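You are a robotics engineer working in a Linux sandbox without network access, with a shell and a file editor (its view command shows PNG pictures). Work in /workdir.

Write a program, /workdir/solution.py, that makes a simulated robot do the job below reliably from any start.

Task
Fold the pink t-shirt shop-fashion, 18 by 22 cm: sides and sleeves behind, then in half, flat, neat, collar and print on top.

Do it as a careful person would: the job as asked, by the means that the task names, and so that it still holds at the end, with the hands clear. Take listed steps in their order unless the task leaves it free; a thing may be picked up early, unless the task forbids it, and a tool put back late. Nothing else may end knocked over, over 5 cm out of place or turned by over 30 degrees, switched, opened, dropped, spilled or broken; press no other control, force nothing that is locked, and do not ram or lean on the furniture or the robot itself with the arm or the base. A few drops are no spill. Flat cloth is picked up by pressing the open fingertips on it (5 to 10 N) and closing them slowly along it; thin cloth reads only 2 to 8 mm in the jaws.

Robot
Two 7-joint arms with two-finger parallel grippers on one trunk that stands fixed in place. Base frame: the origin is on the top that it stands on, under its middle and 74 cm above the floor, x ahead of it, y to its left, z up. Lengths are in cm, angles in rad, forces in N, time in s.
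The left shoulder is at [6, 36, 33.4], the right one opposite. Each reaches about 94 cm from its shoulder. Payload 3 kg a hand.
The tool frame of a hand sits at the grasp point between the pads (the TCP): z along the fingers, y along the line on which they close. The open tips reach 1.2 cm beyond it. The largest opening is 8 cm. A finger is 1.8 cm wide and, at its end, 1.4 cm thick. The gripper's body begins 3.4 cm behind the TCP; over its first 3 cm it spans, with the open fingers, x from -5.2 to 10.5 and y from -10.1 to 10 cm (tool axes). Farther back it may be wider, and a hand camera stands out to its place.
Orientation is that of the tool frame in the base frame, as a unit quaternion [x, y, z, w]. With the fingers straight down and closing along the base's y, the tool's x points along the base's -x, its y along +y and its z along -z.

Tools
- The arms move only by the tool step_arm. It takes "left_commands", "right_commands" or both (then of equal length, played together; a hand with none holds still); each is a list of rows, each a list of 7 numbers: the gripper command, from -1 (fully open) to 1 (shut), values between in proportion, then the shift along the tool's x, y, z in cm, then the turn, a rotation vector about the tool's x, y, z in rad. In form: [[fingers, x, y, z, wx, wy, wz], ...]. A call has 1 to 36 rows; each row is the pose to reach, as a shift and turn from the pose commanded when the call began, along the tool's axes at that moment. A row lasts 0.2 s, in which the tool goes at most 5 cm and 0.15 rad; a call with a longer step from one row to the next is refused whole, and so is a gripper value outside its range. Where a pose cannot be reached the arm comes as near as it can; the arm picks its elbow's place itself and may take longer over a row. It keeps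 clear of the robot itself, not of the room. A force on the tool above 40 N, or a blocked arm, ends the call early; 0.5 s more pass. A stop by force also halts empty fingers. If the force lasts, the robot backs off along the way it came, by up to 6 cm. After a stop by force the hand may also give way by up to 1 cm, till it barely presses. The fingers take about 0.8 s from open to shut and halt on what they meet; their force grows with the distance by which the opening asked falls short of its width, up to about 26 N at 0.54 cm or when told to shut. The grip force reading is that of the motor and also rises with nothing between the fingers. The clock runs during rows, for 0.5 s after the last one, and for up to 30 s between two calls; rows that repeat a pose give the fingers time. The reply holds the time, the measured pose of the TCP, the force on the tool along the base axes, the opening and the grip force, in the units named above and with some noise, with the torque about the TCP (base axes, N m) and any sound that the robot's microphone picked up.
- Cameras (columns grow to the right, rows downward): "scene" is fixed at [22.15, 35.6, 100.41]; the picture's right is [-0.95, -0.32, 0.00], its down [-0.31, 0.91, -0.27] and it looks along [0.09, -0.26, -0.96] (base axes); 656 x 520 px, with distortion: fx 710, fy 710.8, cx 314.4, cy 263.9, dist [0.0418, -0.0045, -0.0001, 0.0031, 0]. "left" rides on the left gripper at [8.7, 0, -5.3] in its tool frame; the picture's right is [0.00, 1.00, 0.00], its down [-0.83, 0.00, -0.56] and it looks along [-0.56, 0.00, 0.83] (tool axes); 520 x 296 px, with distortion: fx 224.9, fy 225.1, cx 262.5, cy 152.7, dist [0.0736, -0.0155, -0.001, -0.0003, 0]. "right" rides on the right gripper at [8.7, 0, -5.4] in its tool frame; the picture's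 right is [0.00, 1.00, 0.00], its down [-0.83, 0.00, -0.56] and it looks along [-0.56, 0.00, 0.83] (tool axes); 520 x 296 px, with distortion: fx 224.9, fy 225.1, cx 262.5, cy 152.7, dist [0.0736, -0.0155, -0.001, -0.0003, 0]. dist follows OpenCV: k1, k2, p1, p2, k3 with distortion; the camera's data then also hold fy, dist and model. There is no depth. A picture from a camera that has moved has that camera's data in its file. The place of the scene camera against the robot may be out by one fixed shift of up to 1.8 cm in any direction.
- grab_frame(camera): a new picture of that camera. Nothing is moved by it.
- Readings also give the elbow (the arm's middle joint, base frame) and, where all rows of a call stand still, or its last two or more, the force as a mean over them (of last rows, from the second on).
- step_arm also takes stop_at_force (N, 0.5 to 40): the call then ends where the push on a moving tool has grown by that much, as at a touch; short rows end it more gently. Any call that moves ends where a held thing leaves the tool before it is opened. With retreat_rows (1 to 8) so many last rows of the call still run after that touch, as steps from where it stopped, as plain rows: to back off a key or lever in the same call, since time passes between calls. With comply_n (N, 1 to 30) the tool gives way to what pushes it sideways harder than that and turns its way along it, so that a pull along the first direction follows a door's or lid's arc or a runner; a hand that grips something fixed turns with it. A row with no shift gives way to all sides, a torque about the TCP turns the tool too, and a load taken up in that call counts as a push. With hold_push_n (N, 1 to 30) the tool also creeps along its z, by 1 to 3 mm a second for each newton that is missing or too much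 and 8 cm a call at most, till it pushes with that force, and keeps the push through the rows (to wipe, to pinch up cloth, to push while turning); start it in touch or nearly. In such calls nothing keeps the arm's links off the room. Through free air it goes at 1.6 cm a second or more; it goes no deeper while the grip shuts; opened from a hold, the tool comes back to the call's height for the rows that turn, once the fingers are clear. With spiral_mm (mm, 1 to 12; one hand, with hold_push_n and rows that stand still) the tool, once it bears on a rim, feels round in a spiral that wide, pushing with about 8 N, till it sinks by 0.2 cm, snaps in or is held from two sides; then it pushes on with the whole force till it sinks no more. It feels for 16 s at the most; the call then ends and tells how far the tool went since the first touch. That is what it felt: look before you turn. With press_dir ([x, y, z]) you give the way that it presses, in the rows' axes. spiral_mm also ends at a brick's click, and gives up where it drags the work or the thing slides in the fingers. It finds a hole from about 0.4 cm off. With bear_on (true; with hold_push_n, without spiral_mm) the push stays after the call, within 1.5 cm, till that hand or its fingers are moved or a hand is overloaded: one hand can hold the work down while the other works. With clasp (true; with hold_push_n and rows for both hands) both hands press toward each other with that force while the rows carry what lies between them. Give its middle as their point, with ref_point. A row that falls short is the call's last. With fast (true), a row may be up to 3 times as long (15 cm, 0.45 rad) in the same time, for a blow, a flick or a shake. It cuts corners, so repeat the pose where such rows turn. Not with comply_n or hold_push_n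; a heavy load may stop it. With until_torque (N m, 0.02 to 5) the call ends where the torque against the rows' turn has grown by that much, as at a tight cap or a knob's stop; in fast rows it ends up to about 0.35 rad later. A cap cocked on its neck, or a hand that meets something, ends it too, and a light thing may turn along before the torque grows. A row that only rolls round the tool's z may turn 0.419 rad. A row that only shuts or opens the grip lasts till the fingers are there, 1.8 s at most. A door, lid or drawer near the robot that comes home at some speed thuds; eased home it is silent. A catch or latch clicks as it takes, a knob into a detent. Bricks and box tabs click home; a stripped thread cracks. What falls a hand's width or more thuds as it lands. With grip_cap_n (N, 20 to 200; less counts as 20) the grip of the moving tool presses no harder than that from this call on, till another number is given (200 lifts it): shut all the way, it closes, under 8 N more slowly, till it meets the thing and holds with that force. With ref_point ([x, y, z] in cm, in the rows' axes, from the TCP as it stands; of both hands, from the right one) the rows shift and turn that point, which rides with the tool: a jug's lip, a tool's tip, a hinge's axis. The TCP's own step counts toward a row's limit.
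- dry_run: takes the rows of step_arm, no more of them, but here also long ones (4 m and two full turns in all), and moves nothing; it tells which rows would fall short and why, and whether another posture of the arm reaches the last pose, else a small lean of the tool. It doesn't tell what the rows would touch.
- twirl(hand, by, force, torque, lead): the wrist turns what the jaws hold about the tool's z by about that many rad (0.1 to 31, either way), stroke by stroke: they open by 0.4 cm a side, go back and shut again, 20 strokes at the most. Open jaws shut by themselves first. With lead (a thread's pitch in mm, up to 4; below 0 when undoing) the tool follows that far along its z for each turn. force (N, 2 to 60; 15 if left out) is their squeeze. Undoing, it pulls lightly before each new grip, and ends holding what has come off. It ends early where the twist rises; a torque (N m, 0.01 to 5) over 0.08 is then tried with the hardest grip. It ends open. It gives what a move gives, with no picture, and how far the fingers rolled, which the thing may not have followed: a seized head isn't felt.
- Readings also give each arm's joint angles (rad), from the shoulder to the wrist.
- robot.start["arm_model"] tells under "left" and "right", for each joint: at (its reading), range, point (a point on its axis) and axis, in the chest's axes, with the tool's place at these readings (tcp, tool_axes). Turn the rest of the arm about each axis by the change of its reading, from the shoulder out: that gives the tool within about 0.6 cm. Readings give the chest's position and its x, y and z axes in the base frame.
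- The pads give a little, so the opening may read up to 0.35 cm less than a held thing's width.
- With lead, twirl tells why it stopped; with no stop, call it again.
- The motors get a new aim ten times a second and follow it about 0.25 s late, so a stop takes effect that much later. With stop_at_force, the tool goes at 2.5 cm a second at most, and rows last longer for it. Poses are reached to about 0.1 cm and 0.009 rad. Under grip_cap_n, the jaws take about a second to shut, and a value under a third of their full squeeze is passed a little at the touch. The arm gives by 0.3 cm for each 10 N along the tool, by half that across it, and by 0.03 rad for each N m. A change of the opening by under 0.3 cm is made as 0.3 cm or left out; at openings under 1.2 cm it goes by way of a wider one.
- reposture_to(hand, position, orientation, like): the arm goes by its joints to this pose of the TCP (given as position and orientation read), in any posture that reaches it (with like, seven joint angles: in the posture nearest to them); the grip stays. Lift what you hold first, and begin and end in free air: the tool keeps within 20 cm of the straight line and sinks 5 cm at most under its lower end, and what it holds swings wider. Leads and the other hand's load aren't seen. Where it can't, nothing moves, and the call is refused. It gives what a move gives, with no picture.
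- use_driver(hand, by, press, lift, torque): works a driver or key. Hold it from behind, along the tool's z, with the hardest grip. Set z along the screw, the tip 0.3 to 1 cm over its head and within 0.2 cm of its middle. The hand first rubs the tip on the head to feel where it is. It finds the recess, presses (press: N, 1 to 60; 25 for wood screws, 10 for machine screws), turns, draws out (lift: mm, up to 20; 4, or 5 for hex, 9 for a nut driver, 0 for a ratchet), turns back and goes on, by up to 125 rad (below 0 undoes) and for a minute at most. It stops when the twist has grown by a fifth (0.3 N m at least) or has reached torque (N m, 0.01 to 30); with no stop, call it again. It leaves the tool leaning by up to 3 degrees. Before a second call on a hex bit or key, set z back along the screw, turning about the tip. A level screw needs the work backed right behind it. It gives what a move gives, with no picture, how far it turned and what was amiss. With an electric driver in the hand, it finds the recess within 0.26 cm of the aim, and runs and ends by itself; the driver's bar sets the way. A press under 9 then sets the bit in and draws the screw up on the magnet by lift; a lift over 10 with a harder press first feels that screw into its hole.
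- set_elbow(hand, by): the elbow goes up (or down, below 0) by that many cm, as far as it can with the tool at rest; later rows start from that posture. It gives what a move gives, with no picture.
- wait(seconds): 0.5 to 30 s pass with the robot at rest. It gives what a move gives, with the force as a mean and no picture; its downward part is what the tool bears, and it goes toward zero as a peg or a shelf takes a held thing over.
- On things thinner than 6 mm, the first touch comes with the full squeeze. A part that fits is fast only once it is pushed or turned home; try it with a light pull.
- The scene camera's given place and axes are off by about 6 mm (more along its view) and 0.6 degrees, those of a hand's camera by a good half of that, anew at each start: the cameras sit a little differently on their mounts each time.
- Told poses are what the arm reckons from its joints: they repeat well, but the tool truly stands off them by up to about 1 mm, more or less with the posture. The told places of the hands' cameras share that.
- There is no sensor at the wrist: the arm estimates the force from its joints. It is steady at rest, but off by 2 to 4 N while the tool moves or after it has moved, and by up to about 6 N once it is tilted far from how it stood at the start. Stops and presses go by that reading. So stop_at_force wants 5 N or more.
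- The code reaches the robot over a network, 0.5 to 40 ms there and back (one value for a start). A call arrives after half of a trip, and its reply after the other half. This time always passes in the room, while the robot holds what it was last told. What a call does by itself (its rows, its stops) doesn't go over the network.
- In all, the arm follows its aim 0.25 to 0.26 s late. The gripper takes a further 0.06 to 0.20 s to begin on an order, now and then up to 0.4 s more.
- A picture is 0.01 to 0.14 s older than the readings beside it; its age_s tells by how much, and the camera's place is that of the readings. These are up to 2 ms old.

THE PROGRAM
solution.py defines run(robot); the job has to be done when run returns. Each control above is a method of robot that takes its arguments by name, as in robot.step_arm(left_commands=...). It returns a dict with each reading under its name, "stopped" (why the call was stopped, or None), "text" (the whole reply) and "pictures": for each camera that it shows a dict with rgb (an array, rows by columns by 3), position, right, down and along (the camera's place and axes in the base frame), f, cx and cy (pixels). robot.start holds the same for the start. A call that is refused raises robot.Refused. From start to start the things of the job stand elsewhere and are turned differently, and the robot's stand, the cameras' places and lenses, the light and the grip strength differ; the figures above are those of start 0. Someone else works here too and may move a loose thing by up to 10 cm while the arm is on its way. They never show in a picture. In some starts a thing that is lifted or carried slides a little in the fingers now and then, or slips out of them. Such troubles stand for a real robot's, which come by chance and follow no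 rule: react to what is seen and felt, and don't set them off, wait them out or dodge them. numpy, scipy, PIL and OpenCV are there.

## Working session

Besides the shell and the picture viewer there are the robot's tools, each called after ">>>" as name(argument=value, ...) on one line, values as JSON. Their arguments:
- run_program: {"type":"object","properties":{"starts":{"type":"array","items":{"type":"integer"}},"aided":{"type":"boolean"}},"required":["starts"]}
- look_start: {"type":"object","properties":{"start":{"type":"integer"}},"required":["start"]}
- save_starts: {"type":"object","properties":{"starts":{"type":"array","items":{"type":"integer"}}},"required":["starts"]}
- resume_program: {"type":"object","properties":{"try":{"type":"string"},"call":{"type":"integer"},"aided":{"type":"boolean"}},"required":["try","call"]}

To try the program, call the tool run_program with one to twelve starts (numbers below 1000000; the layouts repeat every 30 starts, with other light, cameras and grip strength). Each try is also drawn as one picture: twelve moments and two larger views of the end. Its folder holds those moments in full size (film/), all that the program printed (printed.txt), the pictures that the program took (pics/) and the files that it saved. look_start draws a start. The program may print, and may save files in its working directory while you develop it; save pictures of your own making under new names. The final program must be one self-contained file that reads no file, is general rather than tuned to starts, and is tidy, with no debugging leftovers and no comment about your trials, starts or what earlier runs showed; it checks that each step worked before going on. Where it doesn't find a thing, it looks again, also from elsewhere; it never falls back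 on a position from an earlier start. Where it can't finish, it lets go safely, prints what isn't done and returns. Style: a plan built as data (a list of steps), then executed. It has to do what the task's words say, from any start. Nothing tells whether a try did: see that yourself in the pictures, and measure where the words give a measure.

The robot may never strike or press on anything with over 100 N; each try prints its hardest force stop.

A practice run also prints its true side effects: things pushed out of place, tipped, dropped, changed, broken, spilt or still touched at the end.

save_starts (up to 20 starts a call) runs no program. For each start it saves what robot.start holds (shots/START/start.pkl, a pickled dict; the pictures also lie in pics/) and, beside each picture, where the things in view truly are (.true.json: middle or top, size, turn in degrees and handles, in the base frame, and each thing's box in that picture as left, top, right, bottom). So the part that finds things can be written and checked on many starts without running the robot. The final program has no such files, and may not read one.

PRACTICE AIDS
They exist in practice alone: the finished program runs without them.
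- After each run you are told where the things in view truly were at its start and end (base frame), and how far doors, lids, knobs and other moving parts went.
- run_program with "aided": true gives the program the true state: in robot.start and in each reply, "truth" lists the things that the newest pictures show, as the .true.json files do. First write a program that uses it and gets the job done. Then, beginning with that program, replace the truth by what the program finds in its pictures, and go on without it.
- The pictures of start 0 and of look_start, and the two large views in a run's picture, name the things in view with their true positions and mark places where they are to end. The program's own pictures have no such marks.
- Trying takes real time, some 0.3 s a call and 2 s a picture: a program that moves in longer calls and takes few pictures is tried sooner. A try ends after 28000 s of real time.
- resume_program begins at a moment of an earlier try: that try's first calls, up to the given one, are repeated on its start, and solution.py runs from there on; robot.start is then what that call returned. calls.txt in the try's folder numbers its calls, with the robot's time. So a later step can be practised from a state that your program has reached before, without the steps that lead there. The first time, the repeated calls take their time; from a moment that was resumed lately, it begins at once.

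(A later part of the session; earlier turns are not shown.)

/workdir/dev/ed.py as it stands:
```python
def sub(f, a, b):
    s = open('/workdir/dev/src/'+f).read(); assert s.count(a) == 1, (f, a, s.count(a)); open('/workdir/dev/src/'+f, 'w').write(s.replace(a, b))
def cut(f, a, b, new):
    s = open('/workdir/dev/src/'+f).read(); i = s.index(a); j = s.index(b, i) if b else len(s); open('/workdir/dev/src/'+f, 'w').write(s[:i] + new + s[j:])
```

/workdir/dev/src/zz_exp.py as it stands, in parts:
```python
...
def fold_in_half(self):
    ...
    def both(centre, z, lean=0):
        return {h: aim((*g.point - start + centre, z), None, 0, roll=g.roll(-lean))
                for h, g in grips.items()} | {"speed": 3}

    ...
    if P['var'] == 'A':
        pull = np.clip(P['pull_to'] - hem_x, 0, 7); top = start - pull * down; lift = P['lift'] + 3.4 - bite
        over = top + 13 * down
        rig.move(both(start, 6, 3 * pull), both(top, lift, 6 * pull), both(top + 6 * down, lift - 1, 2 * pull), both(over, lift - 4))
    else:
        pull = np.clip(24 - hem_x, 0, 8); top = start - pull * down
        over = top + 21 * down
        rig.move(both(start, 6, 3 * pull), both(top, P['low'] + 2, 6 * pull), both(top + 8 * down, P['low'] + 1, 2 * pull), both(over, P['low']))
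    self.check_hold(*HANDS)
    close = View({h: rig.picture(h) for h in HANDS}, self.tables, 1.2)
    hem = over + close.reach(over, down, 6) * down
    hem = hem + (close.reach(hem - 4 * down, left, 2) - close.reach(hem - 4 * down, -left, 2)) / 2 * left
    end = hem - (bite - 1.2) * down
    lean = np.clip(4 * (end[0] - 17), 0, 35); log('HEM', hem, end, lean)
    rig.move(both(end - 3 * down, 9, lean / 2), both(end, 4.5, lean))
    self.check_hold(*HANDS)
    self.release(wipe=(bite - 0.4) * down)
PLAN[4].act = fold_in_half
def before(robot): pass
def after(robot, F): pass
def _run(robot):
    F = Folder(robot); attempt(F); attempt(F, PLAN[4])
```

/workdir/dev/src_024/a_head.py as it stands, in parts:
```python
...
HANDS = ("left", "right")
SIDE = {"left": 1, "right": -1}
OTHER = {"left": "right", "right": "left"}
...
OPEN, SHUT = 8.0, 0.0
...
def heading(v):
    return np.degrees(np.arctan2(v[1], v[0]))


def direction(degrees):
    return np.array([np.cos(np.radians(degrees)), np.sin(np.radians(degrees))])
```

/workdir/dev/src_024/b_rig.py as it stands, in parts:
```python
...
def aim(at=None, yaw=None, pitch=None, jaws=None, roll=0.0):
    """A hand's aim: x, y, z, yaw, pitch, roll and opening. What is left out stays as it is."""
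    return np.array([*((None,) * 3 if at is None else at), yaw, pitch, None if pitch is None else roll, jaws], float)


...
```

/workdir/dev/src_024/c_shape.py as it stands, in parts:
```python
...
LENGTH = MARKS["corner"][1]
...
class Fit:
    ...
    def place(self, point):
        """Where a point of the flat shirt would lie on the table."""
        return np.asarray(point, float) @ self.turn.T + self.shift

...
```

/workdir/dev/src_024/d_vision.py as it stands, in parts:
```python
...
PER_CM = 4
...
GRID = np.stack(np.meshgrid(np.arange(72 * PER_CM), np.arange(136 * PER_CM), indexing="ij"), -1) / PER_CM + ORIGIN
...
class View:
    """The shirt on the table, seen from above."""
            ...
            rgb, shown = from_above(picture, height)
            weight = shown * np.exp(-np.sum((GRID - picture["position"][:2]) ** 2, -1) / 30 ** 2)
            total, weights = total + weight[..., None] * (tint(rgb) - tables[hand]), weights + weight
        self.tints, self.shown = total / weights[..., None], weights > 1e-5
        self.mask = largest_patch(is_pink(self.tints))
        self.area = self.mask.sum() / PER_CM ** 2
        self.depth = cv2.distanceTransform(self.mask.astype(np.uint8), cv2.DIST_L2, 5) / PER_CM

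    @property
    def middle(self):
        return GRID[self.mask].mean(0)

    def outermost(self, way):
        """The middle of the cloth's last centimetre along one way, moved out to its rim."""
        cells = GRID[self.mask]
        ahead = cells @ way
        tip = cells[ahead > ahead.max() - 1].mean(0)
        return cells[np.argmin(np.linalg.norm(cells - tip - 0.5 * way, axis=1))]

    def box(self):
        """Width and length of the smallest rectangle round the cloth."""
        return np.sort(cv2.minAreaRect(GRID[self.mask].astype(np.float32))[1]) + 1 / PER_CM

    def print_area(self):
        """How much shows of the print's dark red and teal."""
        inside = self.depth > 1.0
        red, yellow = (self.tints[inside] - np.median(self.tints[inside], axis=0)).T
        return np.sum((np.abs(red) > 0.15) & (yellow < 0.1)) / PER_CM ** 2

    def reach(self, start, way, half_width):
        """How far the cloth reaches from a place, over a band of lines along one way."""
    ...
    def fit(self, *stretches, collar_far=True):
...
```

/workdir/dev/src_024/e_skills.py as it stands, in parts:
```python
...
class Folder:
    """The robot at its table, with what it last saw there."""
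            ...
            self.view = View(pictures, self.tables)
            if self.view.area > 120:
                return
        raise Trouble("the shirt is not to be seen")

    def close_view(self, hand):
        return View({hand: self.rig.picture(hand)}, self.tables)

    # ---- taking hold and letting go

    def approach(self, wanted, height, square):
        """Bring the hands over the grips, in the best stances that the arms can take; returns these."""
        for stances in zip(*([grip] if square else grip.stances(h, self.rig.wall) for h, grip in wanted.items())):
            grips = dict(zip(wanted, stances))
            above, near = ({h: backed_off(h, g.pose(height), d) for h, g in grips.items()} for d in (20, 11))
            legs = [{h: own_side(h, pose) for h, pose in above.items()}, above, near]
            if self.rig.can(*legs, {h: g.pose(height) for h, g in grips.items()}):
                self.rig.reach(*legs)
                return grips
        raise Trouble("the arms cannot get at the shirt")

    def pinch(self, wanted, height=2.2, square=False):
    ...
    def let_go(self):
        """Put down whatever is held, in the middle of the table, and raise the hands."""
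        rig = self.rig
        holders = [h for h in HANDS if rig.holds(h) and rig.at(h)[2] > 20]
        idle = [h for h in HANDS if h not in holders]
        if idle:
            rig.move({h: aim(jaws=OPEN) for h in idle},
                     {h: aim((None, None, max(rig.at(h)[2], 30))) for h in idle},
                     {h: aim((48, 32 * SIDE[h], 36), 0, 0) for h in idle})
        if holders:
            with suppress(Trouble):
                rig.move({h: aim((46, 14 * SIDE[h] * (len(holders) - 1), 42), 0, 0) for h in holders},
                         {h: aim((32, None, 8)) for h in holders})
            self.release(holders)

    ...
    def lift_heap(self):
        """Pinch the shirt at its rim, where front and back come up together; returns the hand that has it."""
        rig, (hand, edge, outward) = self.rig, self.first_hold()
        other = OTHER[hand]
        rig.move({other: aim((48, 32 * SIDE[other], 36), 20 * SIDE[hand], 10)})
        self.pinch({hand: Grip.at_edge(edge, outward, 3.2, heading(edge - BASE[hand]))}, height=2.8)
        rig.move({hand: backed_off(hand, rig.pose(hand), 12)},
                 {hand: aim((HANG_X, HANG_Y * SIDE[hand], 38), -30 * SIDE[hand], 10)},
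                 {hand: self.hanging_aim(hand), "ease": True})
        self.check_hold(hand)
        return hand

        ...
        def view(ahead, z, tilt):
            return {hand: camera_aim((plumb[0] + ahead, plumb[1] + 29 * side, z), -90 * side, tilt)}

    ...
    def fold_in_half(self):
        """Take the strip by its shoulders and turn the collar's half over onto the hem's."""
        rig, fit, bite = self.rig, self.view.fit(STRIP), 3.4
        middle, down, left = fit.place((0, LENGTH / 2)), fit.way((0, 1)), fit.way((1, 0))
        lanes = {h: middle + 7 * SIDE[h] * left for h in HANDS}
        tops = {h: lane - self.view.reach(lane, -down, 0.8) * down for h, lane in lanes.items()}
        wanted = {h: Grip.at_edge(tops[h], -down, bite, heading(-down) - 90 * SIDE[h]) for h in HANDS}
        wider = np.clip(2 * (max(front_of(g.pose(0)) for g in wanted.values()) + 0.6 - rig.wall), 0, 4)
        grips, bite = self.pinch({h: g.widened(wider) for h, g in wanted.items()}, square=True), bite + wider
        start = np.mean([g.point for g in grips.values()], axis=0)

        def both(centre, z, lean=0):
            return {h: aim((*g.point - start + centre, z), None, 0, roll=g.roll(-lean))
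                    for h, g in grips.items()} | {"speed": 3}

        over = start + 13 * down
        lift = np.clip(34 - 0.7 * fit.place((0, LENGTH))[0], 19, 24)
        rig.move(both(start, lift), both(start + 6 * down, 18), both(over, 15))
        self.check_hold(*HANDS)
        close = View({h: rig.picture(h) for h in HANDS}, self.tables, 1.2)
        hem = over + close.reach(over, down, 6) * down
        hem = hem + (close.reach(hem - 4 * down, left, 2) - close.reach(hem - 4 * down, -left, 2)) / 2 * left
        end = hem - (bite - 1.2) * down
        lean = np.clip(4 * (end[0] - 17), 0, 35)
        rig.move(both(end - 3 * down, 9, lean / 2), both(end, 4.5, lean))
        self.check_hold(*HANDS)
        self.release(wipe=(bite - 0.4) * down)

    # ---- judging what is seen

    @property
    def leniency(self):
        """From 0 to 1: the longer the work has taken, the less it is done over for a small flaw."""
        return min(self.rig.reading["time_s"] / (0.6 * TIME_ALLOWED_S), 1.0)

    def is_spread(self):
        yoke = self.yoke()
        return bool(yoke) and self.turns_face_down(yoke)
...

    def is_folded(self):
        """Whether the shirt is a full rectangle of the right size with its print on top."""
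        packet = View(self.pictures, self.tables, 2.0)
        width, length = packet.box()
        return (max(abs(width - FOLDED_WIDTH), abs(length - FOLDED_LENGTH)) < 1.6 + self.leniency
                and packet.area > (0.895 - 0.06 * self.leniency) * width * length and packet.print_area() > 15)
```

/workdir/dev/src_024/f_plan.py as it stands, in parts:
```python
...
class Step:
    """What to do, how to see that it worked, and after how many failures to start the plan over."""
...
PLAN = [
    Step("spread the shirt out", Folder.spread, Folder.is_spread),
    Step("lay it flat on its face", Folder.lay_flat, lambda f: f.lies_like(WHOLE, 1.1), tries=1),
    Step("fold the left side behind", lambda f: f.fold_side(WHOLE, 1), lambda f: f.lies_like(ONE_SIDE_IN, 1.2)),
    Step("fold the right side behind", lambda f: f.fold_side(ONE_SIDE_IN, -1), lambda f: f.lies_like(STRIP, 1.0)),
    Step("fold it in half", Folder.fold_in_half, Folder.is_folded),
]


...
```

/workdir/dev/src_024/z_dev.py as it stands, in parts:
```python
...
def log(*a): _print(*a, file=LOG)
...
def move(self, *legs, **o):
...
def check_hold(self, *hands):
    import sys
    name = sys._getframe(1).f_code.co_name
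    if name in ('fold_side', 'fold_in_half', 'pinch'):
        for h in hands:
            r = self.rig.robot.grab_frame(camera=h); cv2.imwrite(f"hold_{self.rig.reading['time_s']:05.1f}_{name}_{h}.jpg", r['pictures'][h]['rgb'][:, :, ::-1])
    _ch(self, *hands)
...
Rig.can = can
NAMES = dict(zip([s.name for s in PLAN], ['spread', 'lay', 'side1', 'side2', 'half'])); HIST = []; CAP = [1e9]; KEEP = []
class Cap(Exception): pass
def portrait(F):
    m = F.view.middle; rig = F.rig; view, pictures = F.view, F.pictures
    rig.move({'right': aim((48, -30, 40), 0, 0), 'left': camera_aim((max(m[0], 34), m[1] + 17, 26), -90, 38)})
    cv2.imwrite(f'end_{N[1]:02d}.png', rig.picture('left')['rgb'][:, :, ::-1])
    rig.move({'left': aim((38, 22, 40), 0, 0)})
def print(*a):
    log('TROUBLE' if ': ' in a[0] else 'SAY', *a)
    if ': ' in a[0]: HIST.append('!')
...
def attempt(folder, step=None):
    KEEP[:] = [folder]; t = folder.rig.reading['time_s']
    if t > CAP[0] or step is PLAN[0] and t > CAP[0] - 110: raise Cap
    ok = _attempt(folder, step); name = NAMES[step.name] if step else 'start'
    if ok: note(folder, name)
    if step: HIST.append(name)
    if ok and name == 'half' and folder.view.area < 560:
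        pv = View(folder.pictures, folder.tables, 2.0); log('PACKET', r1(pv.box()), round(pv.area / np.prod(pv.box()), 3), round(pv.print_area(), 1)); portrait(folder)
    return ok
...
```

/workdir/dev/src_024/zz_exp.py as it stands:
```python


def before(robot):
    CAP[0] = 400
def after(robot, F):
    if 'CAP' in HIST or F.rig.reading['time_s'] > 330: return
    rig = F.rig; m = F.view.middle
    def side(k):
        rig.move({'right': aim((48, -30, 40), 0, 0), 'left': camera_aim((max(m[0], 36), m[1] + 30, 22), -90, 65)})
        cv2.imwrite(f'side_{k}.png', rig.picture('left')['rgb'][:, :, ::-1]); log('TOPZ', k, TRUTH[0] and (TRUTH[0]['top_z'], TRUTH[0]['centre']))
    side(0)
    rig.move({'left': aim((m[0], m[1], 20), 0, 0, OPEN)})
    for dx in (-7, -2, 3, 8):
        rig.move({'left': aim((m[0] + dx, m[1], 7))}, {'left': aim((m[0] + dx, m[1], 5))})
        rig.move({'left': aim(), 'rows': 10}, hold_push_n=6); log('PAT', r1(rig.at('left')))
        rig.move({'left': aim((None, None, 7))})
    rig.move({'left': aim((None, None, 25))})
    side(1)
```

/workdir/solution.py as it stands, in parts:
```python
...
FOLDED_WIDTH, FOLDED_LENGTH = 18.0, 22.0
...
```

View /workdir/dev/v.png

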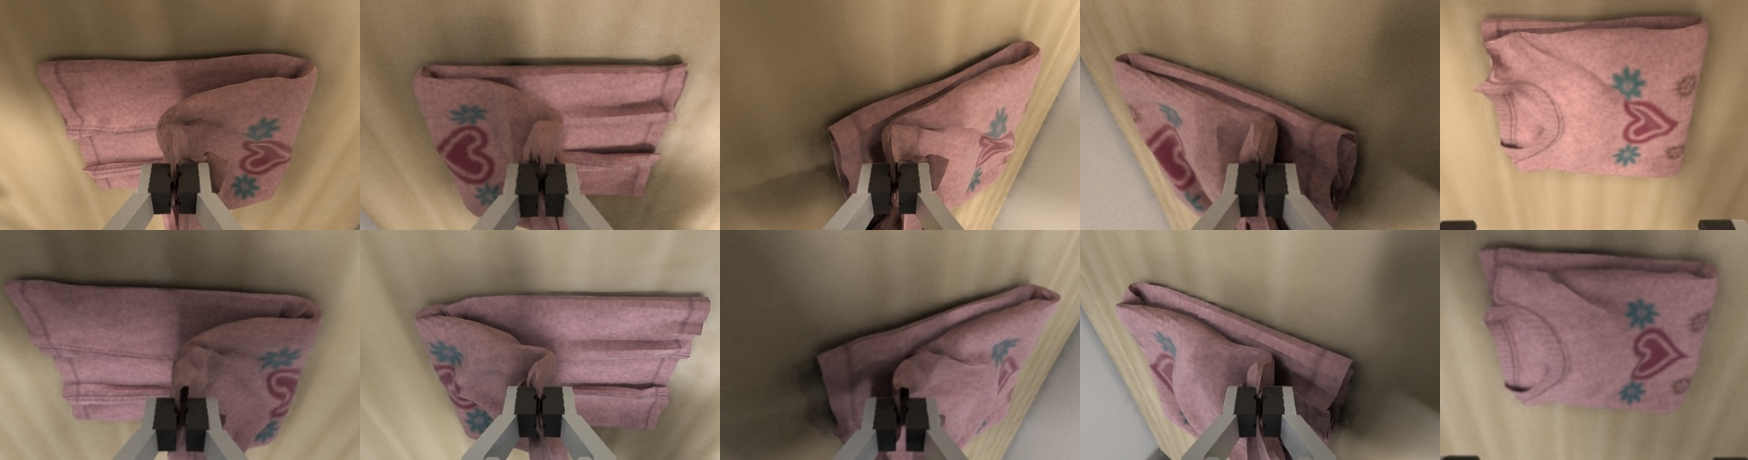

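```bash
cd /workdir/dev; python - <<'E'
from ed import *
f='e_skills.py'
cut(f,"        over = start + 13 * down","        self.check_hold(*HANDS)\n        close =",'''        # Drawing the strip forward makes room at the hem; rolling it over low keeps the sleeves from falling out.
        pull = np.clip(24 - fit.place((0, LENGTH))[0], 0, 8)
        far = start - pull * down
        over = far + 21 * down
        rig.move(both(start, 6, 3 * pull), both(far, 13, 6 * pull), both(far + 8 * down, 12, 2 * pull), both(over, 11))
''')
sub(f,"    # ---- judging what is seen\n",'''    def pat_flat(self):
        """Press the air and the bulges out of the packet with the open fingertips, place by place."""
        middle, along, _ = self.packet().box()
        across, yaw = direction(heading(along) + 90), heading(along)
        places = [middle + u * across + v * along for v in (8.4, 4.2, 0, -4.2, -8.4) for u in (2.4, -2.4)]
        self.rig.reach({"right": self.aside("right")}, {"left": aim((*places[0], 16), yaw, 0, OPEN)})
        self.rig.move(*({"left": aim((*place, z)), "speed": 2.5} for place in places for z in (6.5, 3.0, 3.0, 6.5)),
                      {"left": aim((None, None, 20))})

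    # ---- judging what is seen

    def packet(self):
        return View(self.pictures, self.tables, 2.0)
''')
sub(f,'''        packet = View(self.pictures, self.tables, 2.0)
        width, length = packet.box()
''','''        packet = self.packet()
        width, length = packet.box()[2]
''')
sub(f,'''        rig.move({other: aim((48, 32 * SIDE[other], 36), 20 * SIDE[hand], 10)})
''','''        rig.move({other: self.aside(other)})
''')
sub(f,"        other = OTHER[hand]\n        rig.move({other: self.aside(other)})","        rig.move({OTHER[hand]: self.aside(OTHER[hand])})")
sub(f,"{h: aim((48, 32 * SIDE[h], 36), 0, 0) for h in idle}","{h: self.aside(h) for h in idle}")
sub(f,'''    # ---- taking hold and letting go
''','''    # ---- taking hold and letting go

    @staticmethod
    def aside(hand):
        return aim((48, 32 * SIDE[hand], 36), -20 * SIDE[hand], 10)
''')
cut('d_vision.py',"    def box(self):","    def print_area",'''    def box(self):
        """The smallest rectangle round the cloth: its middle, its axis that points most ahead, its width and length."""
        middle, size, turn = cv2.minAreaRect(GRID[self.mask].astype(np.float32))
        return np.array(middle), direction((turn + 45) % 90 - 45), np.sort(size) + 1 / PER_CM

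''')
sub('f_plan.py','''Folder.is_folded),
''','''Folder.is_folded),
    Step("pat it flat", Folder.pat_flat, Folder.is_folded),
''')
s=open('src/z_dev.py').read().replace('V.box()','V.box()[2]').replace('pv.box()','pv.box()[2]').replace("'half']))","'half', 'pat']))").replace("name == 'half' and","name in ('half', 'pat') and")
open('src/z_dev.py','w').write(s)
open('src/zz_exp.py','w').write('''

def before(robot): pass
def after(robot, F): pass
def _run(robot):
    F = Folder(robot); attempt(F); attempt(F, PLAN[4]); attempt(F, PLAN[5]); attempt(F, PLAN[5])
''')
E
sh mk.sh; python t2.py | tail -3;  rm -f snap_* hold_* top_* end_*; cat > hf.py <<'E'
import sys,glob,cv2,numpy as np,os
rows=[]
for r in sys.argv[1:]:
    d=glob.glob(f'../runs/{r}*')[0]
    os.system(f"grep -hE '^(PACKET|TROUBLE|CRASH|LOOK half|LOOK pat|TOPZ)' {d}/log.txt | sed -E 's/wall.*TRUE.,//' | cut -c1-260")
    ims=[cv2.resize(cv2.imread(e)[50:230,140:380],None,fx=2.2,fy=2.2,interpolation=cv2.INTER_CUBIC) for e in sorted(glob.glob(d+'/end_*'))][:3]
    while len(ims)<3: ims.append(0*ims[0])
    rows.append(np.hstack(ims))
cv2.imwrite('v.png',np.vstack(rows))
E
```

```text
11 2 [False, False, True, False, False, False]
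11 3 [False, False, False, True, False, False]
11 4 [False, False, False, False, True, True]
```

>>> resume_program(try="024_start60", call=94, aided=true)

```text
start 60: the program ran to its end; ended at 263 s after 53 calls; force stops 0; side effects: none; picture: runs/029_start60/film.png
truly, at the start (base frame, cm): pink t-shirt middle [28.0, 33.8, 2.2], its own corners (two of the hem, then the upper outer ends) [[31.8, 29.7, 0.3], [27.3, 34.0, 0.2], [32.9, 38.8, 0.1], [18.4, 26.1, 0.2]], the middle of its top edge [23.3, 37.1, 0.2], 22% lying open; gear clock leaflet middle [50.4, 76.5, 9.3], turned -90.0 degrees
truly, at the end (base frame, cm): pink t-shirt middle [35.1, 1.2, 1.1], its own corners (two of the hem, then the upper outer ends) [[25.3, -1.8, 0.8], [25.3, 3.3, 1.0], [34.6, -1.4, 0.9], [34.1, 3.2, 0.8]], the middle of its top edge [24.1, 0.9, 0.3], 26% lying open
half pat pat
```

>>> resume_program(try="024_start52", call=88, aided=true)

```text
start 52: the program ran to its end; ended at 237 s after 52 calls; force stops 0; side effects: none; picture: runs/030_start52/film.png
truly, at the start (base frame, cm): pink t-shirt middle [36.0, 33.7, 2.2], its own corners (two of the hem, then the upper outer ends) [[40.1, 30.0, 0.3], [35.3, 33.8, 0.2], [40.3, 39.2, 0.1], [27.2, 25.0, 0.2]], the middle of its top edge [30.9, 36.5, 0.2], 22% lying open; gear clock leaflet middle [60.3, 76.5, 9.3], turned -90.0 degrees
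truly, at the end (base frame, cm): pink t-shirt middle [39.1, 1.1, 1.2], its own corners (two of the hem, then the upper outer ends) [[28.6, -2.0, 1.6], [28.3, 4.0, 1.0], [38.0, -1.9, 1.3], [39.2, 4.2, 0.9]], the middle of its top edge [28.4, 0.7, 0.8], 27% lying open
half pat pat
```

```bash
cd /workdir/dev; python hf.py 029 030
```

```text
LOOK half area 373 box [18.5, 21.2] print 27.4  [18.1, 19.6], [[25.3, -1.8, 1.0], [25.4, 3.5, 1.2], [34.6, -1.4, 0.9], [34.3, 3.2, 0.7]], [24.6, 1.0, 2.0], 0.25, 5.1)
PACKET [18.5, 20.8] 0.936 28.7
LOOK pat area 386 box [18.5, 22.2] print 29.8  [18.1, 19.8], [[25.3, -1.8, 0.8], [25.3, 3.4, 1.0], [34.6, -1.4, 0.9], [34.1, 3.2, 0.8]], [24.1, 0.9, 0.4], 0.26, 3.0)
PACKET [18.5, 21.8] 0.921 30.7
LOOK pat area 387 box [18.5, 22.2] print 29.8  [18.1, 19.9], [[25.3, -1.8, 0.8], [25.3, 3.3, 1.0], [34.6, -1.4, 0.9], [34.1, 3.2, 0.8]], [24.1, 0.9, 0.3], 0.26, 2.8)
PACKET [18.5, 21.8] 0.927 30.8
LOOK half area 370 box [18.5, 21.2] print 28.6  [17.7, 20.3], [[28.7, -2.1, 1.7], [28.3, 4.0, 1.1], [38.1, -2.1, 1.6], [39.3, 4.1, 0.9]], [28.4, 0.7, 1.1], 0.26, 3.7)
PACKET [18.2, 20.8] 0.947 28.5
LOOK pat area 380 box [18.8, 22.0] print 28.4  [17.9, 20.4], [[28.6, -2.1, 1.6], [28.3, 4.0, 1.1], [38.0, -2.0, 1.4], [39.3, 4.2, 0.9]], [28.4, 0.7, 0.8], 0.26, 3.1)
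PACKET [18.5, 21.2] 0.931 28.2
LOOK pat area 380 box [18.7, 22.0] print 29.4  [17.9, 20.5], [[28.6, -2.0, 1.6], [28.3, 4.0, 1.0], [38.0, -1.9, 1.3], [39.2, 4.2, 0.9]], [28.4, 0.7, 0.8], 0.27, 3.0)
PACKET [18.5, 21.5] 0.924 28.7
```

View /workdir/dev/v.png

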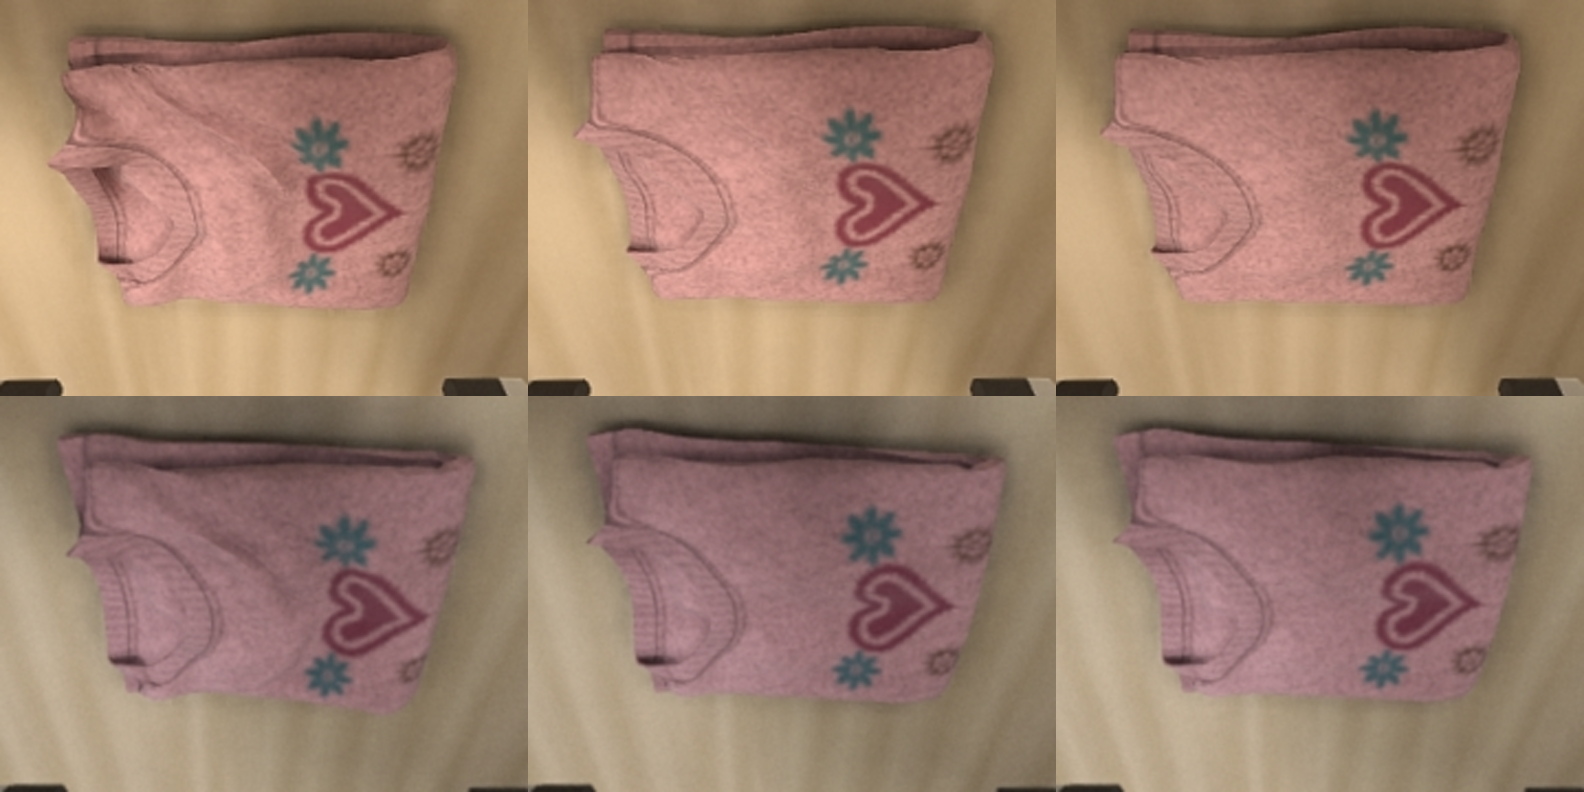

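```bash
cd /workdir/dev; python - <<'E'
from ed import *
f='e_skills.py'
cut(f,"    def is_folded(self):",None,'''    def is_folded(self, tolerance, fill):
        """Whether the shirt has the size asked for, fills that share of its rectangle, and shows its print."""
        packet = self.packet()
        width, length = packet.box()[2]
        return (max(abs(width - FOLDED_WIDTH), abs(length - FOLDED_LENGTH)) < tolerance + self.leniency
                and packet.area > (fill - 0.05 * self.leniency) * width * length and packet.print_area() > 15)
''')
sub('f_plan.py','''Folder.fold_in_half, Folder.is_folded),
    Step("pat it flat", Folder.pat_flat, Folder.is_folded),
''','''Folder.fold_in_half, lambda f: f.is_folded(2.2, 0.86)),
    Step("pat it flat", Folder.pat_flat, lambda f: f.is_folded(1.5, 0.89), tries=2),
''')
cut('d_vision.py',"    @property\n    def middle(self):","    def outermost","")
s=open('src/z_dev.py').read().replace('F.view.middle','F.view.box()[0]'); open('src/z_dev.py','w').write(s)
E
echo 'cd /workdir/dev/src; cat [a-f]_*.py > /workdir/solution.py' > fin.sh; sh mk.sh; python t2.py | tail -2; rm -f snap_* hold_* top_* end_*; sh fin.sh; awk 'length>120{print FILENAME": "FNR": "length}' /workdir/solution.py; python -m pyflakes /workdir/solution.py 2>&1 | head; sed -n '/handling the shirt/,$p' /workdir/solution.py
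```

```text
11 3 [False, False, False, True, False, False]
11 4 [False, False, False, False, True, True]
/workdir/solution.py: 200: 123
/workdir/solution.py: 433: 121
/workdir/solution.py: 622: 121
/workdir/solution.py: 773: 123
python3.13: No module named pyflakes
# ---------------------------------------------------------------- handling the shirt

PINCH_JAWS, SCOOP = 3.8, 5.0        # a pinch's opening, and its roll that lowers the sweeping finger
HANG_X, HANG_Y = 45.0, 28.0         # where a hand holds the shirt up
FAR_APART = 43.0                    # two corners this far apart lie across the shirt from each other
CORNER_THICKNESS = (0.17, 0.34)     # a thinner hold would slip; a thicker one is more than a plain corner
SHOULDER = (16.5, 5.5)              # where the flat shirt is lifted
TOP_VIEW_POSTURE = [0.55, -0.25, 0.0, 1.9, 0.2, 1.85, 0.5]
SIDE_VIEW_POSTURE = [0.55, 0.1, 0.1, 2.0, 1.25, 0.85, -1.8]


@dataclass
class Grip:
    """A pinch: the inner finger is set on the cloth and stays there, the outer one sweeps up to it."""
    middle: np.ndarray
    outward: np.ndarray
    yaw: float
    pitch: float = 0.0
    jaws: float = PINCH_JAWS

    @classmethod
    def at_edge(cls, edge, outward, bite, yaw):
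        """A pinch square to an edge, with whichever of its two yaws is nearer to the given one."""
        return cls(edge + (PINCH_JAWS / 2 - bite) * outward, outward, yaw + (heading(outward) - yaw) % 180 - 90)

    @property
    def point(self):
        return self.middle - self.jaws / 2 * self.outward

    def roll(self, degrees):
        """The roll that lowers the outer finger by an angle."""
        return -degrees * np.sign(self.outward @ direction(self.yaw + 90))

    def pose(self, height, jaws=OPEN):
        return aim((*self.middle, height), self.yaw, self.pitch, jaws, self.roll(SCOOP))

    def widened(self, by):
        """This pinch with the inner finger, and so the hand, further in."""
        return replace(self, middle=self.middle - by / 2 * self.outward, jaws=self.jaws + by)

    def stances(self, hand, wall):
        """This pinch with the hand turned and tipped in the ways that leave it room, the best first."""
        rated = []
        for turn, pitch in product(range(-90, 91, 10), (15, 8, 0, -10, -20, -30)):
            grip = replace(self, outward=direction(heading(self.outward) + turn), yaw=self.yaw + turn, pitch=pitch)
            rated.append((abs(turn) / 30 + abs(pitch) / 25 + 3 * cramp(hand, grip.pose(1.5), wall), grip))
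        return [grip for _, grip in sorted(rated, key=lambda pair: pair[0])[:6]]


class Folder:
    """The robot at its table, with what it last saw there."""

    def __init__(self, robot):
        self.rig = Rig(robot)
        self.tables, self.pictures, self.view = {}, {}, None
        self.ways_in = cycle((0, 0, 30, -30, 90, 0, -90, 130, -130))

    # ---- looking

    def look(self):
        """Look down on the table with both hands; look to the sides too if the shirt isn't there."""
        rig = self.rig
        for y in (0, 18, -18):
            poses = {h: camera_aim((35, y + 14.5 * SIDE[h], 57), 0, 11) for h in HANDS}
            rig.move({h: aim((None, None, max(rig.at(h)[2], 20))) for h in HANDS},
                     {h: own_side(h, rig.pose(h)) for h in HANDS}, poses)
            for hand in HANDS:
                rig.straighten(hand, poses[hand], TOP_VIEW_POSTURE)
            rig.reach(poses)
            pictures = self.pictures = {h: rig.picture(h) for h in HANDS}
            if not self.tables:
                self.tables = {h: table_tint(pictures[h]) for h in HANDS}
                rig.wall = min(wall_in(pictures[h], self.tables[h]) for h in HANDS)
            self.view = View(pictures, self.tables)
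            if self.view.area > 120:
                return
        raise Trouble("the shirt is not to be seen")

    def close_view(self, hand):
        return View({hand: self.rig.picture(hand)}, self.tables)

    # ---- taking hold and letting go

    @staticmethod
    def aside(hand):
        return aim((48, 32 * SIDE[hand], 36), -20 * SIDE[hand], 10)

    def approach(self, wanted, height, square):
        """Bring the hands over the grips, in the best stances that the arms can take; returns these."""
        for stances in zip(*([grip] if square else grip.stances(h, self.rig.wall) for h, grip in wanted.items())):
            grips = dict(zip(wanted, stances))
            above, near = ({h: backed_off(h, g.pose(height), d) for h, g in grips.items()} for d in (20, 11))
            legs = [{h: own_side(h, pose) for h, pose in above.items()}, above, near]
            if self.rig.can(*legs, {h: g.pose(height) for h, g in grips.items()}):
                self.rig.reach(*legs)
                return grips
        raise Trouble("the arms cannot get at the shirt")

    def pinch(self, wanted, height=2.2, square=False):
        """Pinch the cloth up from the table, after a close look at each place; returns the grips taken."""
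        rig, grips = self.rig, self.approach(wanted, height, square)
        for h, grip in grips.items():
            shift = self.view.shift_to(self.close_view(h), grip.middle)
            if shift is None:
                raise Trouble("the shirt does not lie where it was seen")
            room = rig.wall - 0.5 - front_of(grip.pose(height))
            grip.middle = grip.middle + np.minimum(shift, (room, np.inf))
        rig.reach({h: g.pose(height + 1.5, g.jaws) for h, g in grips.items()},
                  {h: g.pose(height, g.jaws) for h, g in grips.items()})
        self.press(grips)
        closed = {h: aim((*g.point, None), jaws=SHUT) for h, g in grips.items()}
        try:
            rig.move({h: aim((*g.point + 0.7 * g.outward, None), jaws=1.4) for h, g in grips.items()} | {"rows": 4},
                     closed, closed, hold_push_n=7)
        except Trouble:
            rig.move({h: aim((None, None, rig.at(h)[2] + 0.2), jaws=SHUT) for h in grips} | {"rows": 4})
        self.check_hold(*grips)
        return grips

    def press(self, hands):
        """Sink until the fingertips bear on the cloth."""
        for _ in range(5):
            before = {h: self.rig.at(h)[2] for h in hands}
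            self.rig.move({h: aim() for h in hands} | {"rows": 5}, hold_push_n=8)
            if all(self.rig.at(h)[2] < 1.62 or self.rig.at(h)[2] > before[h] - 0.15 for h in hands):
                return

    def check_hold(self, *hands):
        for hand in hands:
            if not self.rig.holds(hand):
                raise Trouble(f"the {hand} hand has no cloth")

    def release(self, hands=HANDS, wipe=(0, 0)):
        """Open, wipe the edge that was held out flat, and rise."""
        rig = self.rig
        ends = {h: np.r_[rig.pose(h)[:6], 3.5] + (*wipe, 0, 0, 0, 0, 0) for h in hands}
        rig.move({h: aim(jaws=3.5) for h in hands}, ends | {"speed": 1.2},
                 {h: end + (0, 0, 4, 0, 0, 0, 0) for h, end in ends.items()} | {"speed": 2},
                 {h: backed_off(h, end, 18) for h, end in ends.items()})

    def let_go(self):
        """Put down whatever is held, in the middle of the table, and raise the hands."""
        rig = self.rig
        holders = [h for h in HANDS if rig.holds(h) and rig.at(h)[2] > 20]
        idle = [h for h in HANDS if h not in holders]
        if idle:
            rig.move({h: aim(jaws=OPEN) for h in idle},
                     {h: aim((None, None, max(rig.at(h)[2], 30))) for h in idle},
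                     {h: self.aside(h) for h in idle})
        if holders:
            with suppress(Trouble):
                rig.move({h: aim((46, 14 * SIDE[h] * (len(holders) - 1), 42), 0, 0) for h in holders},
                         {h: aim((32, None, 8)) for h in holders})
            self.release(holders)

    # ---- untangling

    def first_hold(self):
        """A hand, a place on the rim and its outward way; if the shoulders show, a sleeve that brings the print down."""
        yoke = self.yoke()
        if yoke:
            sides = self.left_and_right(yoke)[::1 if self.turns_face_down(yoke) else -1]
            hand, side = max(zip(HANDS, sides), key=lambda hold: SIDE[hold[0]] * yoke.sleeve_tip(hold[1])[1])
            return hand, yoke.sleeve_tip(side), yoke.way((side, 0))
        outward = direction(next(self.ways_in))
        edge = self.view.outermost(outward)
        return "left" if edge[1] > 0 else "right", edge, outward

    def lift_heap(self):
        """Pinch the shirt at its rim, where front and back come up together; returns the hand that has it."""
        rig, (hand, edge, outward) = self.rig, self.first_hold()
        rig.move({OTHER[hand]: self.aside(OTHER[hand])})
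        self.pinch({hand: Grip.at_edge(edge, outward, 3.2, heading(edge - BASE[hand]))}, height=2.8)
        rig.move({hand: backed_off(hand, rig.pose(hand), 12)},
                 {hand: aim((HANG_X, HANG_Y * SIDE[hand], 38), -30 * SIDE[hand], 10)},
                 {hand: self.hanging_aim(hand), "ease": True})
        self.check_hold(hand)
        return hand

    @staticmethod
    def hanging_aim(hand):
        return aim((HANG_X, HANG_Y * SIDE[hand], 75), -40 * SIDE[hand], 45)

    def lowest_corner(self, hand):
        """The lowest corner of the shirt that the other hand holds up, from two pictures."""
        rig, plumb, side = self.rig, self.rig.at(OTHER[hand]), SIDE[hand]
        origins, rays = [], []

        def view(ahead, z, tilt):
            return {hand: camera_aim((plumb[0] + ahead, plumb[1] + 29 * side, z), -90 * side, tilt)}

        pose = view(8, 38, 86)
        rig.straighten(hand, pose[hand], SIDE_VIEW_POSTURE)
        for rest in (6, 0):
            rig.move(pose, pose | {"rows": rest})
            picture = rig.picture(hand)
            origins.append(np.array(picture["position"]))
            rays.append(low_tips(picture, self.tables[hand]))
            if not rays[-1]:
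                return None
            pose = view(-4, np.clip(39 + 32 * rays[0][0][2], 26, 42), 90)
        crossings = [crossing(origins, (a, b)) for a in rays[0] for b in rays[1] if b[2] < rays[1][0][2] + 0.03]
        corners = [(p[2] + 2 * gap, p) for p, gap in crossings
                   if gap < 1.3 and np.linalg.norm((p - plumb)[:2]) < 12 and 18 < p[2] < plumb[2] - 18]
        return min(corners, key=lambda c: c[0])[1] if corners else None

    def span(self):
        return np.linalg.norm(self.rig.at("left") - self.rig.at("right"))

    def catch_lowest_corner(self, hand):
        """Take the hanging shirt's lowest corner; the holder turns it if it is not found or missed."""
        rig, holder, side = self.rig, OTHER[hand], SIDE[hand]
        for turn in (40, -80, 60, -40, 0):
            corner = self.lowest_corner(hand)
            self.check_hold(holder)
            if corner is not None:
                grip = corner + (0, -0.4 * side, 1.8)
                away = aim(grip + (0, 9 * side, 0), -90 * side, 87, 6.5)
                rig.move({hand: away}, {hand: aim(grip), "speed": 3}, {hand: aim(jaws=SHUT)}, {hand: aim()})
                if rig.holds(hand, CORNER_THICKNESS[0]):
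                    return
                rig.move({hand: aim(jaws=OPEN)}, {hand: away})
            rig.move({holder: aim(yaw=rig.yaw[holder] + turn * side), "ease": True})
        raise Trouble("the hanging shirt's corner could not be caught")

    def hand_over(self, hand):
        """The other hand lets go, and this one holds the shirt up."""
        rig, other, side = self.rig, OTHER[hand], SIDE[hand]
        rig.reach({hand: aim((HANG_X, -2 * side, 54), -75 * side, 50),
                   other: aim((HANG_X, -HANG_Y * side, 60), 45 * side, 20)})
        self.check_hold(hand)
        rig.reach({other: aim(jaws=OPEN)},
                  {other: aim((48, -34 * side, 60)), hand: aim((HANG_X, 8 * side, 68), -55 * side, 45)},
                  {other: aim((50, -22 * side, 42), 70 * side, 40), hand: self.hanging_aim(hand), "ease": True})
        self.check_hold(hand)

    def spread(self):
        """Pass the shirt from corner to corner till two far ones are held, the last one thinly; then lay it out."""
        rig = self.rig
        hand = OTHER[self.lift_heap()]
        self.catch_lowest_corner(hand)
        for _ in range(3):
            if self.span() > FAR_APART and not rig.holds(hand, CORNER_THICKNESS[1]):
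                break
            self.hand_over(hand)
            hand = OTHER[hand]
            self.catch_lowest_corner(hand)
        half, far = self.span() / 2 + 1.75, min(rig.wall - 6.5, 64)

        def both(x, z, yaw, pitch):
            return {h: aim((x, SIDE[h] * half, z), -SIDE[h] * yaw, pitch) for h in HANDS}

        rig.move(both(48, 44, 50, 30) | {"speed": 3.5}, both(far - 13, 39, 20, 20) | {"rows": 5})
        self.check_hold(*HANDS)
        rig.move(both(far, 39, 15, 30), both(far - 4, 31, 15, 15), both(max(far - 35, 25.5), 2.8, 40, -30))
        self.release()

    # ---- laying flat

    def yoke(self):
        """The line of the shoulders, if it lies open."""
        if self.view.area > 600:
            fit = self.view.fit(*YOKES, collar_far=False)
            return fit if fit.error < 0.9 else None

    @staticmethod
    def left_and_right(yoke):
        """The shirt's two sides, first the one whose shoulder lies on the robot's left."""
        return sorted((1, -1), key=lambda side: -heading(yoke.place(mark("seam", side))))

    def turns_face_down(self, yoke):
        """Whether the print will face away from the robot once each hand has lifted the shoulder on its side."""
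        return bool((self.left_and_right(yoke)[0] == 1) == (self.view.print_area() < 5))

    def lay_flat(self):
        """Lift the shirt by its shoulders and draw it down on its face, the collar away from the robot."""
        rig, yoke, bite = self.rig, self.yoke(), 2.5
        edges = [yoke.edge(np.multiply(SHOULDER, (side, 1)), (side, -2)) for side in self.left_and_right(yoke)]
        ahead = heading(edges[0] - edges[1]) - 90
        grips = self.pinch({h: Grip.at_edge(edge, yoke.way((0, -1)), bite, ahead - 90 * SIDE[h])
                            for h, edge in zip(HANDS, edges)})
        half = np.linalg.norm(grips["left"].point - grips["right"].point) / 2 + 0.4
        stub = SHOULDER[1] + bite
        hanging, last = LENGTH - stub, min(rig.wall - 8.2, 65) - stub
        first = max(last - hanging - 5, 14)

        def both(x, z, tip):
            return {h: aim((x, SIDE[h] * half, z), -90 * SIDE[h], 0, roll=SIDE[h] * tip) for h in HANDS}

        ready = both(first + 13, hanging + 6, -20)
        rig.move({h: backed_off(h, rig.pose(h), 7) for h in HANDS}, ready, ready | {"rows": 6})
        self.check_hold(*HANDS)
        rig.move(both(first, hanging + 4, -35), both(last, 3, 0))
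        self.check_hold(*HANDS)
        self.release(wipe=(3, 0))

    # ---- folding

    def fold_side(self, outline, side):
        """Turn one side and its sleeve over onto the back."""
        rig, fit = self.rig, self.view.fit(outline)
        outward, far, near = fit.way((side, 0)), *HANDS[::side]
        edges = {far: fit.sleeve_tip(side), near: fit.edge(mark("corner", side) - (0, 2.2), (side, 0))}
        grips = self.pinch({h: Grip.at_edge(edge, outward, 3.0, 0) for h, edge in edges.items()})
        radius = {h: (g.point - fit.place((0, 0))) @ outward - FOLDED_WIDTH / 2 for h, g in grips.items()}
        legs = []
        for share in np.linspace(0, 1, 11)[1:]:
            cos, sin = direction(180 * share)
            legs.append({h: aim((*g.point - radius[h] * (1 - cos) * outward,
                                 1.8 + share * (0.8 + radius[h] / 12) + 0.8 * radius[h] * sin)) for h, g in grips.items()})
        rig.move(*legs)
        self.check_hold(*HANDS)
        self.release(wipe=-2 * outward)

    def fold_in_half(self):
        """Take the strip by its shoulders and turn the collar's half over onto the hem's."""
        rig, fit, bite = self.rig, self.view.fit(STRIP), 3.4
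        middle, down, left = fit.place((0, LENGTH / 2)), fit.way((0, 1)), fit.way((1, 0))
        lanes = {h: middle + 7 * SIDE[h] * left for h in HANDS}
        tops = {h: lane - self.view.reach(lane, -down, 0.8) * down for h, lane in lanes.items()}
        wanted = {h: Grip.at_edge(tops[h], -down, bite, heading(-down) - 90 * SIDE[h]) for h in HANDS}
        wider = np.clip(2 * (max(front_of(g.pose(0)) for g in wanted.values()) + 0.6 - rig.wall), 0, 4)
        grips, bite = self.pinch({h: g.widened(wider) for h, g in wanted.items()}, square=True), bite + wider
        start = np.mean([g.point for g in grips.values()], axis=0)

        def both(centre, z, lean=0):
            return {h: aim((*g.point - start + centre, z), None, 0, roll=g.roll(-lean))
                    for h, g in grips.items()} | {"speed": 3}

        # Drawing the strip forward makes room at the hem; rolling it over low keeps the sleeves from falling out.
        pull = np.clip(24 - fit.place((0, LENGTH))[0], 0, 8)
        far = start - pull * down
        over = far + 21 * down
        rig.move(both(start, 6, 3 * pull), both(far, 13, 6 * pull), both(far + 8 * down, 12, 2 * pull), both(over, 11))
        self.check_hold(*HANDS)
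        close = View({h: rig.picture(h) for h in HANDS}, self.tables, 1.2)
        hem = over + close.reach(over, down, 6) * down
        hem = hem + (close.reach(hem - 4 * down, left, 2) - close.reach(hem - 4 * down, -left, 2)) / 2 * left
        end = hem - (bite - 1.2) * down
        lean = np.clip(4 * (end[0] - 17), 0, 35)
        rig.move(both(end - 3 * down, 9, lean / 2), both(end, 4.5, lean))
        self.check_hold(*HANDS)
        self.release(wipe=(bite - 0.4) * down)

    def pat_flat(self):
        """Press the air and the bulges out of the packet with the open fingertips, place by place."""
        middle, along, _ = self.packet().box()
        across, yaw = direction(heading(along) + 90), heading(along)
        places = [middle + u * across + v * along for v in (8.4, 4.2, 0, -4.2, -8.4) for u in (2.4, -2.4)]
        self.rig.reach({"right": self.aside("right")}, {"left": aim((*places[0], 16), yaw, 0, OPEN)})
        self.rig.move(*({"left": aim((*place, z)), "speed": 2.5} for place in places for z in (6.5, 3.0, 3.0, 6.5)),
                      {"left": aim((None, None, 20))})

    # ---- judging what is seen

    def packet(self):
        return View(self.pictures, self.tables, 2.0)

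    @property
    def leniency(self):
        """From 0 to 1: the longer the work has taken, the less it is done over for a small flaw."""
        return min(self.rig.reading["time_s"] / (0.6 * TIME_ALLOWED_S), 1.0)

    def is_spread(self):
        yoke = self.yoke()
        return bool(yoke) and self.turns_face_down(yoke)

    def lies_like(self, outline, tolerance):
        """Whether the shirt lies on its face in that outline, the collar away from the robot."""
        fit = self.view.fit(outline)
        return (fit.error < tolerance + 0.5 * self.leniency and fit.way((0, -1))[0] > 0.94
                and self.view.print_area() < 5)

    def is_folded(self, tolerance, fill):
        """Whether the shirt has the size asked for, fills that share of its rectangle, and shows its print."""
        packet = self.packet()
        width, length = packet.box()[2]
        return (max(abs(width - FOLDED_WIDTH), abs(length - FOLDED_LENGTH)) < tolerance + self.leniency
                and packet.area > (fill - 0.05 * self.leniency) * width * length and packet.print_area() > 15)


# ---------------------------------------------------------------- the plan

@dataclass
class Step:
    """What to do, how to see that it worked, and after how many failures to start the plan over."""
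    name: str
    act: Callable
    worked: Callable
    tries: int = 3


PLAN = [
    Step("spread the shirt out", Folder.spread, Folder.is_spread),
    Step("lay it flat on its face", Folder.lay_flat, lambda f: f.lies_like(WHOLE, 1.1), tries=1),
    Step("fold the left side behind", lambda f: f.fold_side(WHOLE, 1), lambda f: f.lies_like(ONE_SIDE_IN, 1.2)),
    Step("fold the right side behind", lambda f: f.fold_side(ONE_SIDE_IN, -1), lambda f: f.lies_like(STRIP, 1.0)),
    Step("fold it in half", Folder.fold_in_half, lambda f: f.is_folded(2.2, 0.86)),
    Step("pat it flat", Folder.pat_flat, lambda f: f.is_folded(1.5, 0.89), tries=2),
]


def attempt(folder, step=None):
    """Try a step, and end with empty hands and a new view of the shirt; False if there is none to be had."""
    troubled = False
    for _ in range(4):
        try:
            if troubled:
                folder.let_go()
            elif step:
                step.act(folder)
            folder.look()
            return True
        except Trouble as why:
            print(f"{step.name if step else 'look for the shirt'}: {why}")
            troubled = True
    return False


def run(robot):
    """Work through the plan; after each step, go on from the last one whose result is there to be seen."""
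    folder, done, failures = Folder(robot), 0, Counter()
    seen = attempt(folder)
    while seen and done < len(PLAN) and folder.rig.reading["time_s"] < TIME_ALLOWED_S:
        tried, step = done, PLAN[done]
        seen = attempt(folder, step)
        done = next((k + 1 for k in range(tried, -1, -1) if seen and PLAN[k].worked(folder)), 0)
        if done <= tried:
            failures[tried] += 1
            if failures[tried] % step.tries == 0:
                done = 0
    print("Not done: " + ", ".join(step.name for step in PLAN[done:]) if PLAN[done:] else "The shirt is folded.")
```

```bash
cd /workdir; ls; wc -l solution.py; awk 'length>120{print FILENAME": "FNR": "length}' solution.py; cat dev/fin.sh; cat dev/mk.sh
```

```text
dev
pics
runs
shots
solution.py
start0
895 solution.py
solution.py: 200: 123
solution.py: 433: 121
solution.py: 622: 121
solution.py: 773: 123
cd /workdir/dev/src; cat [a-f]_*.py > /workdir/solution.py
cd /workdir/dev/src; cat [a-f]_*.py z_dev.py zz_exp.py > /workdir/solution.py
```

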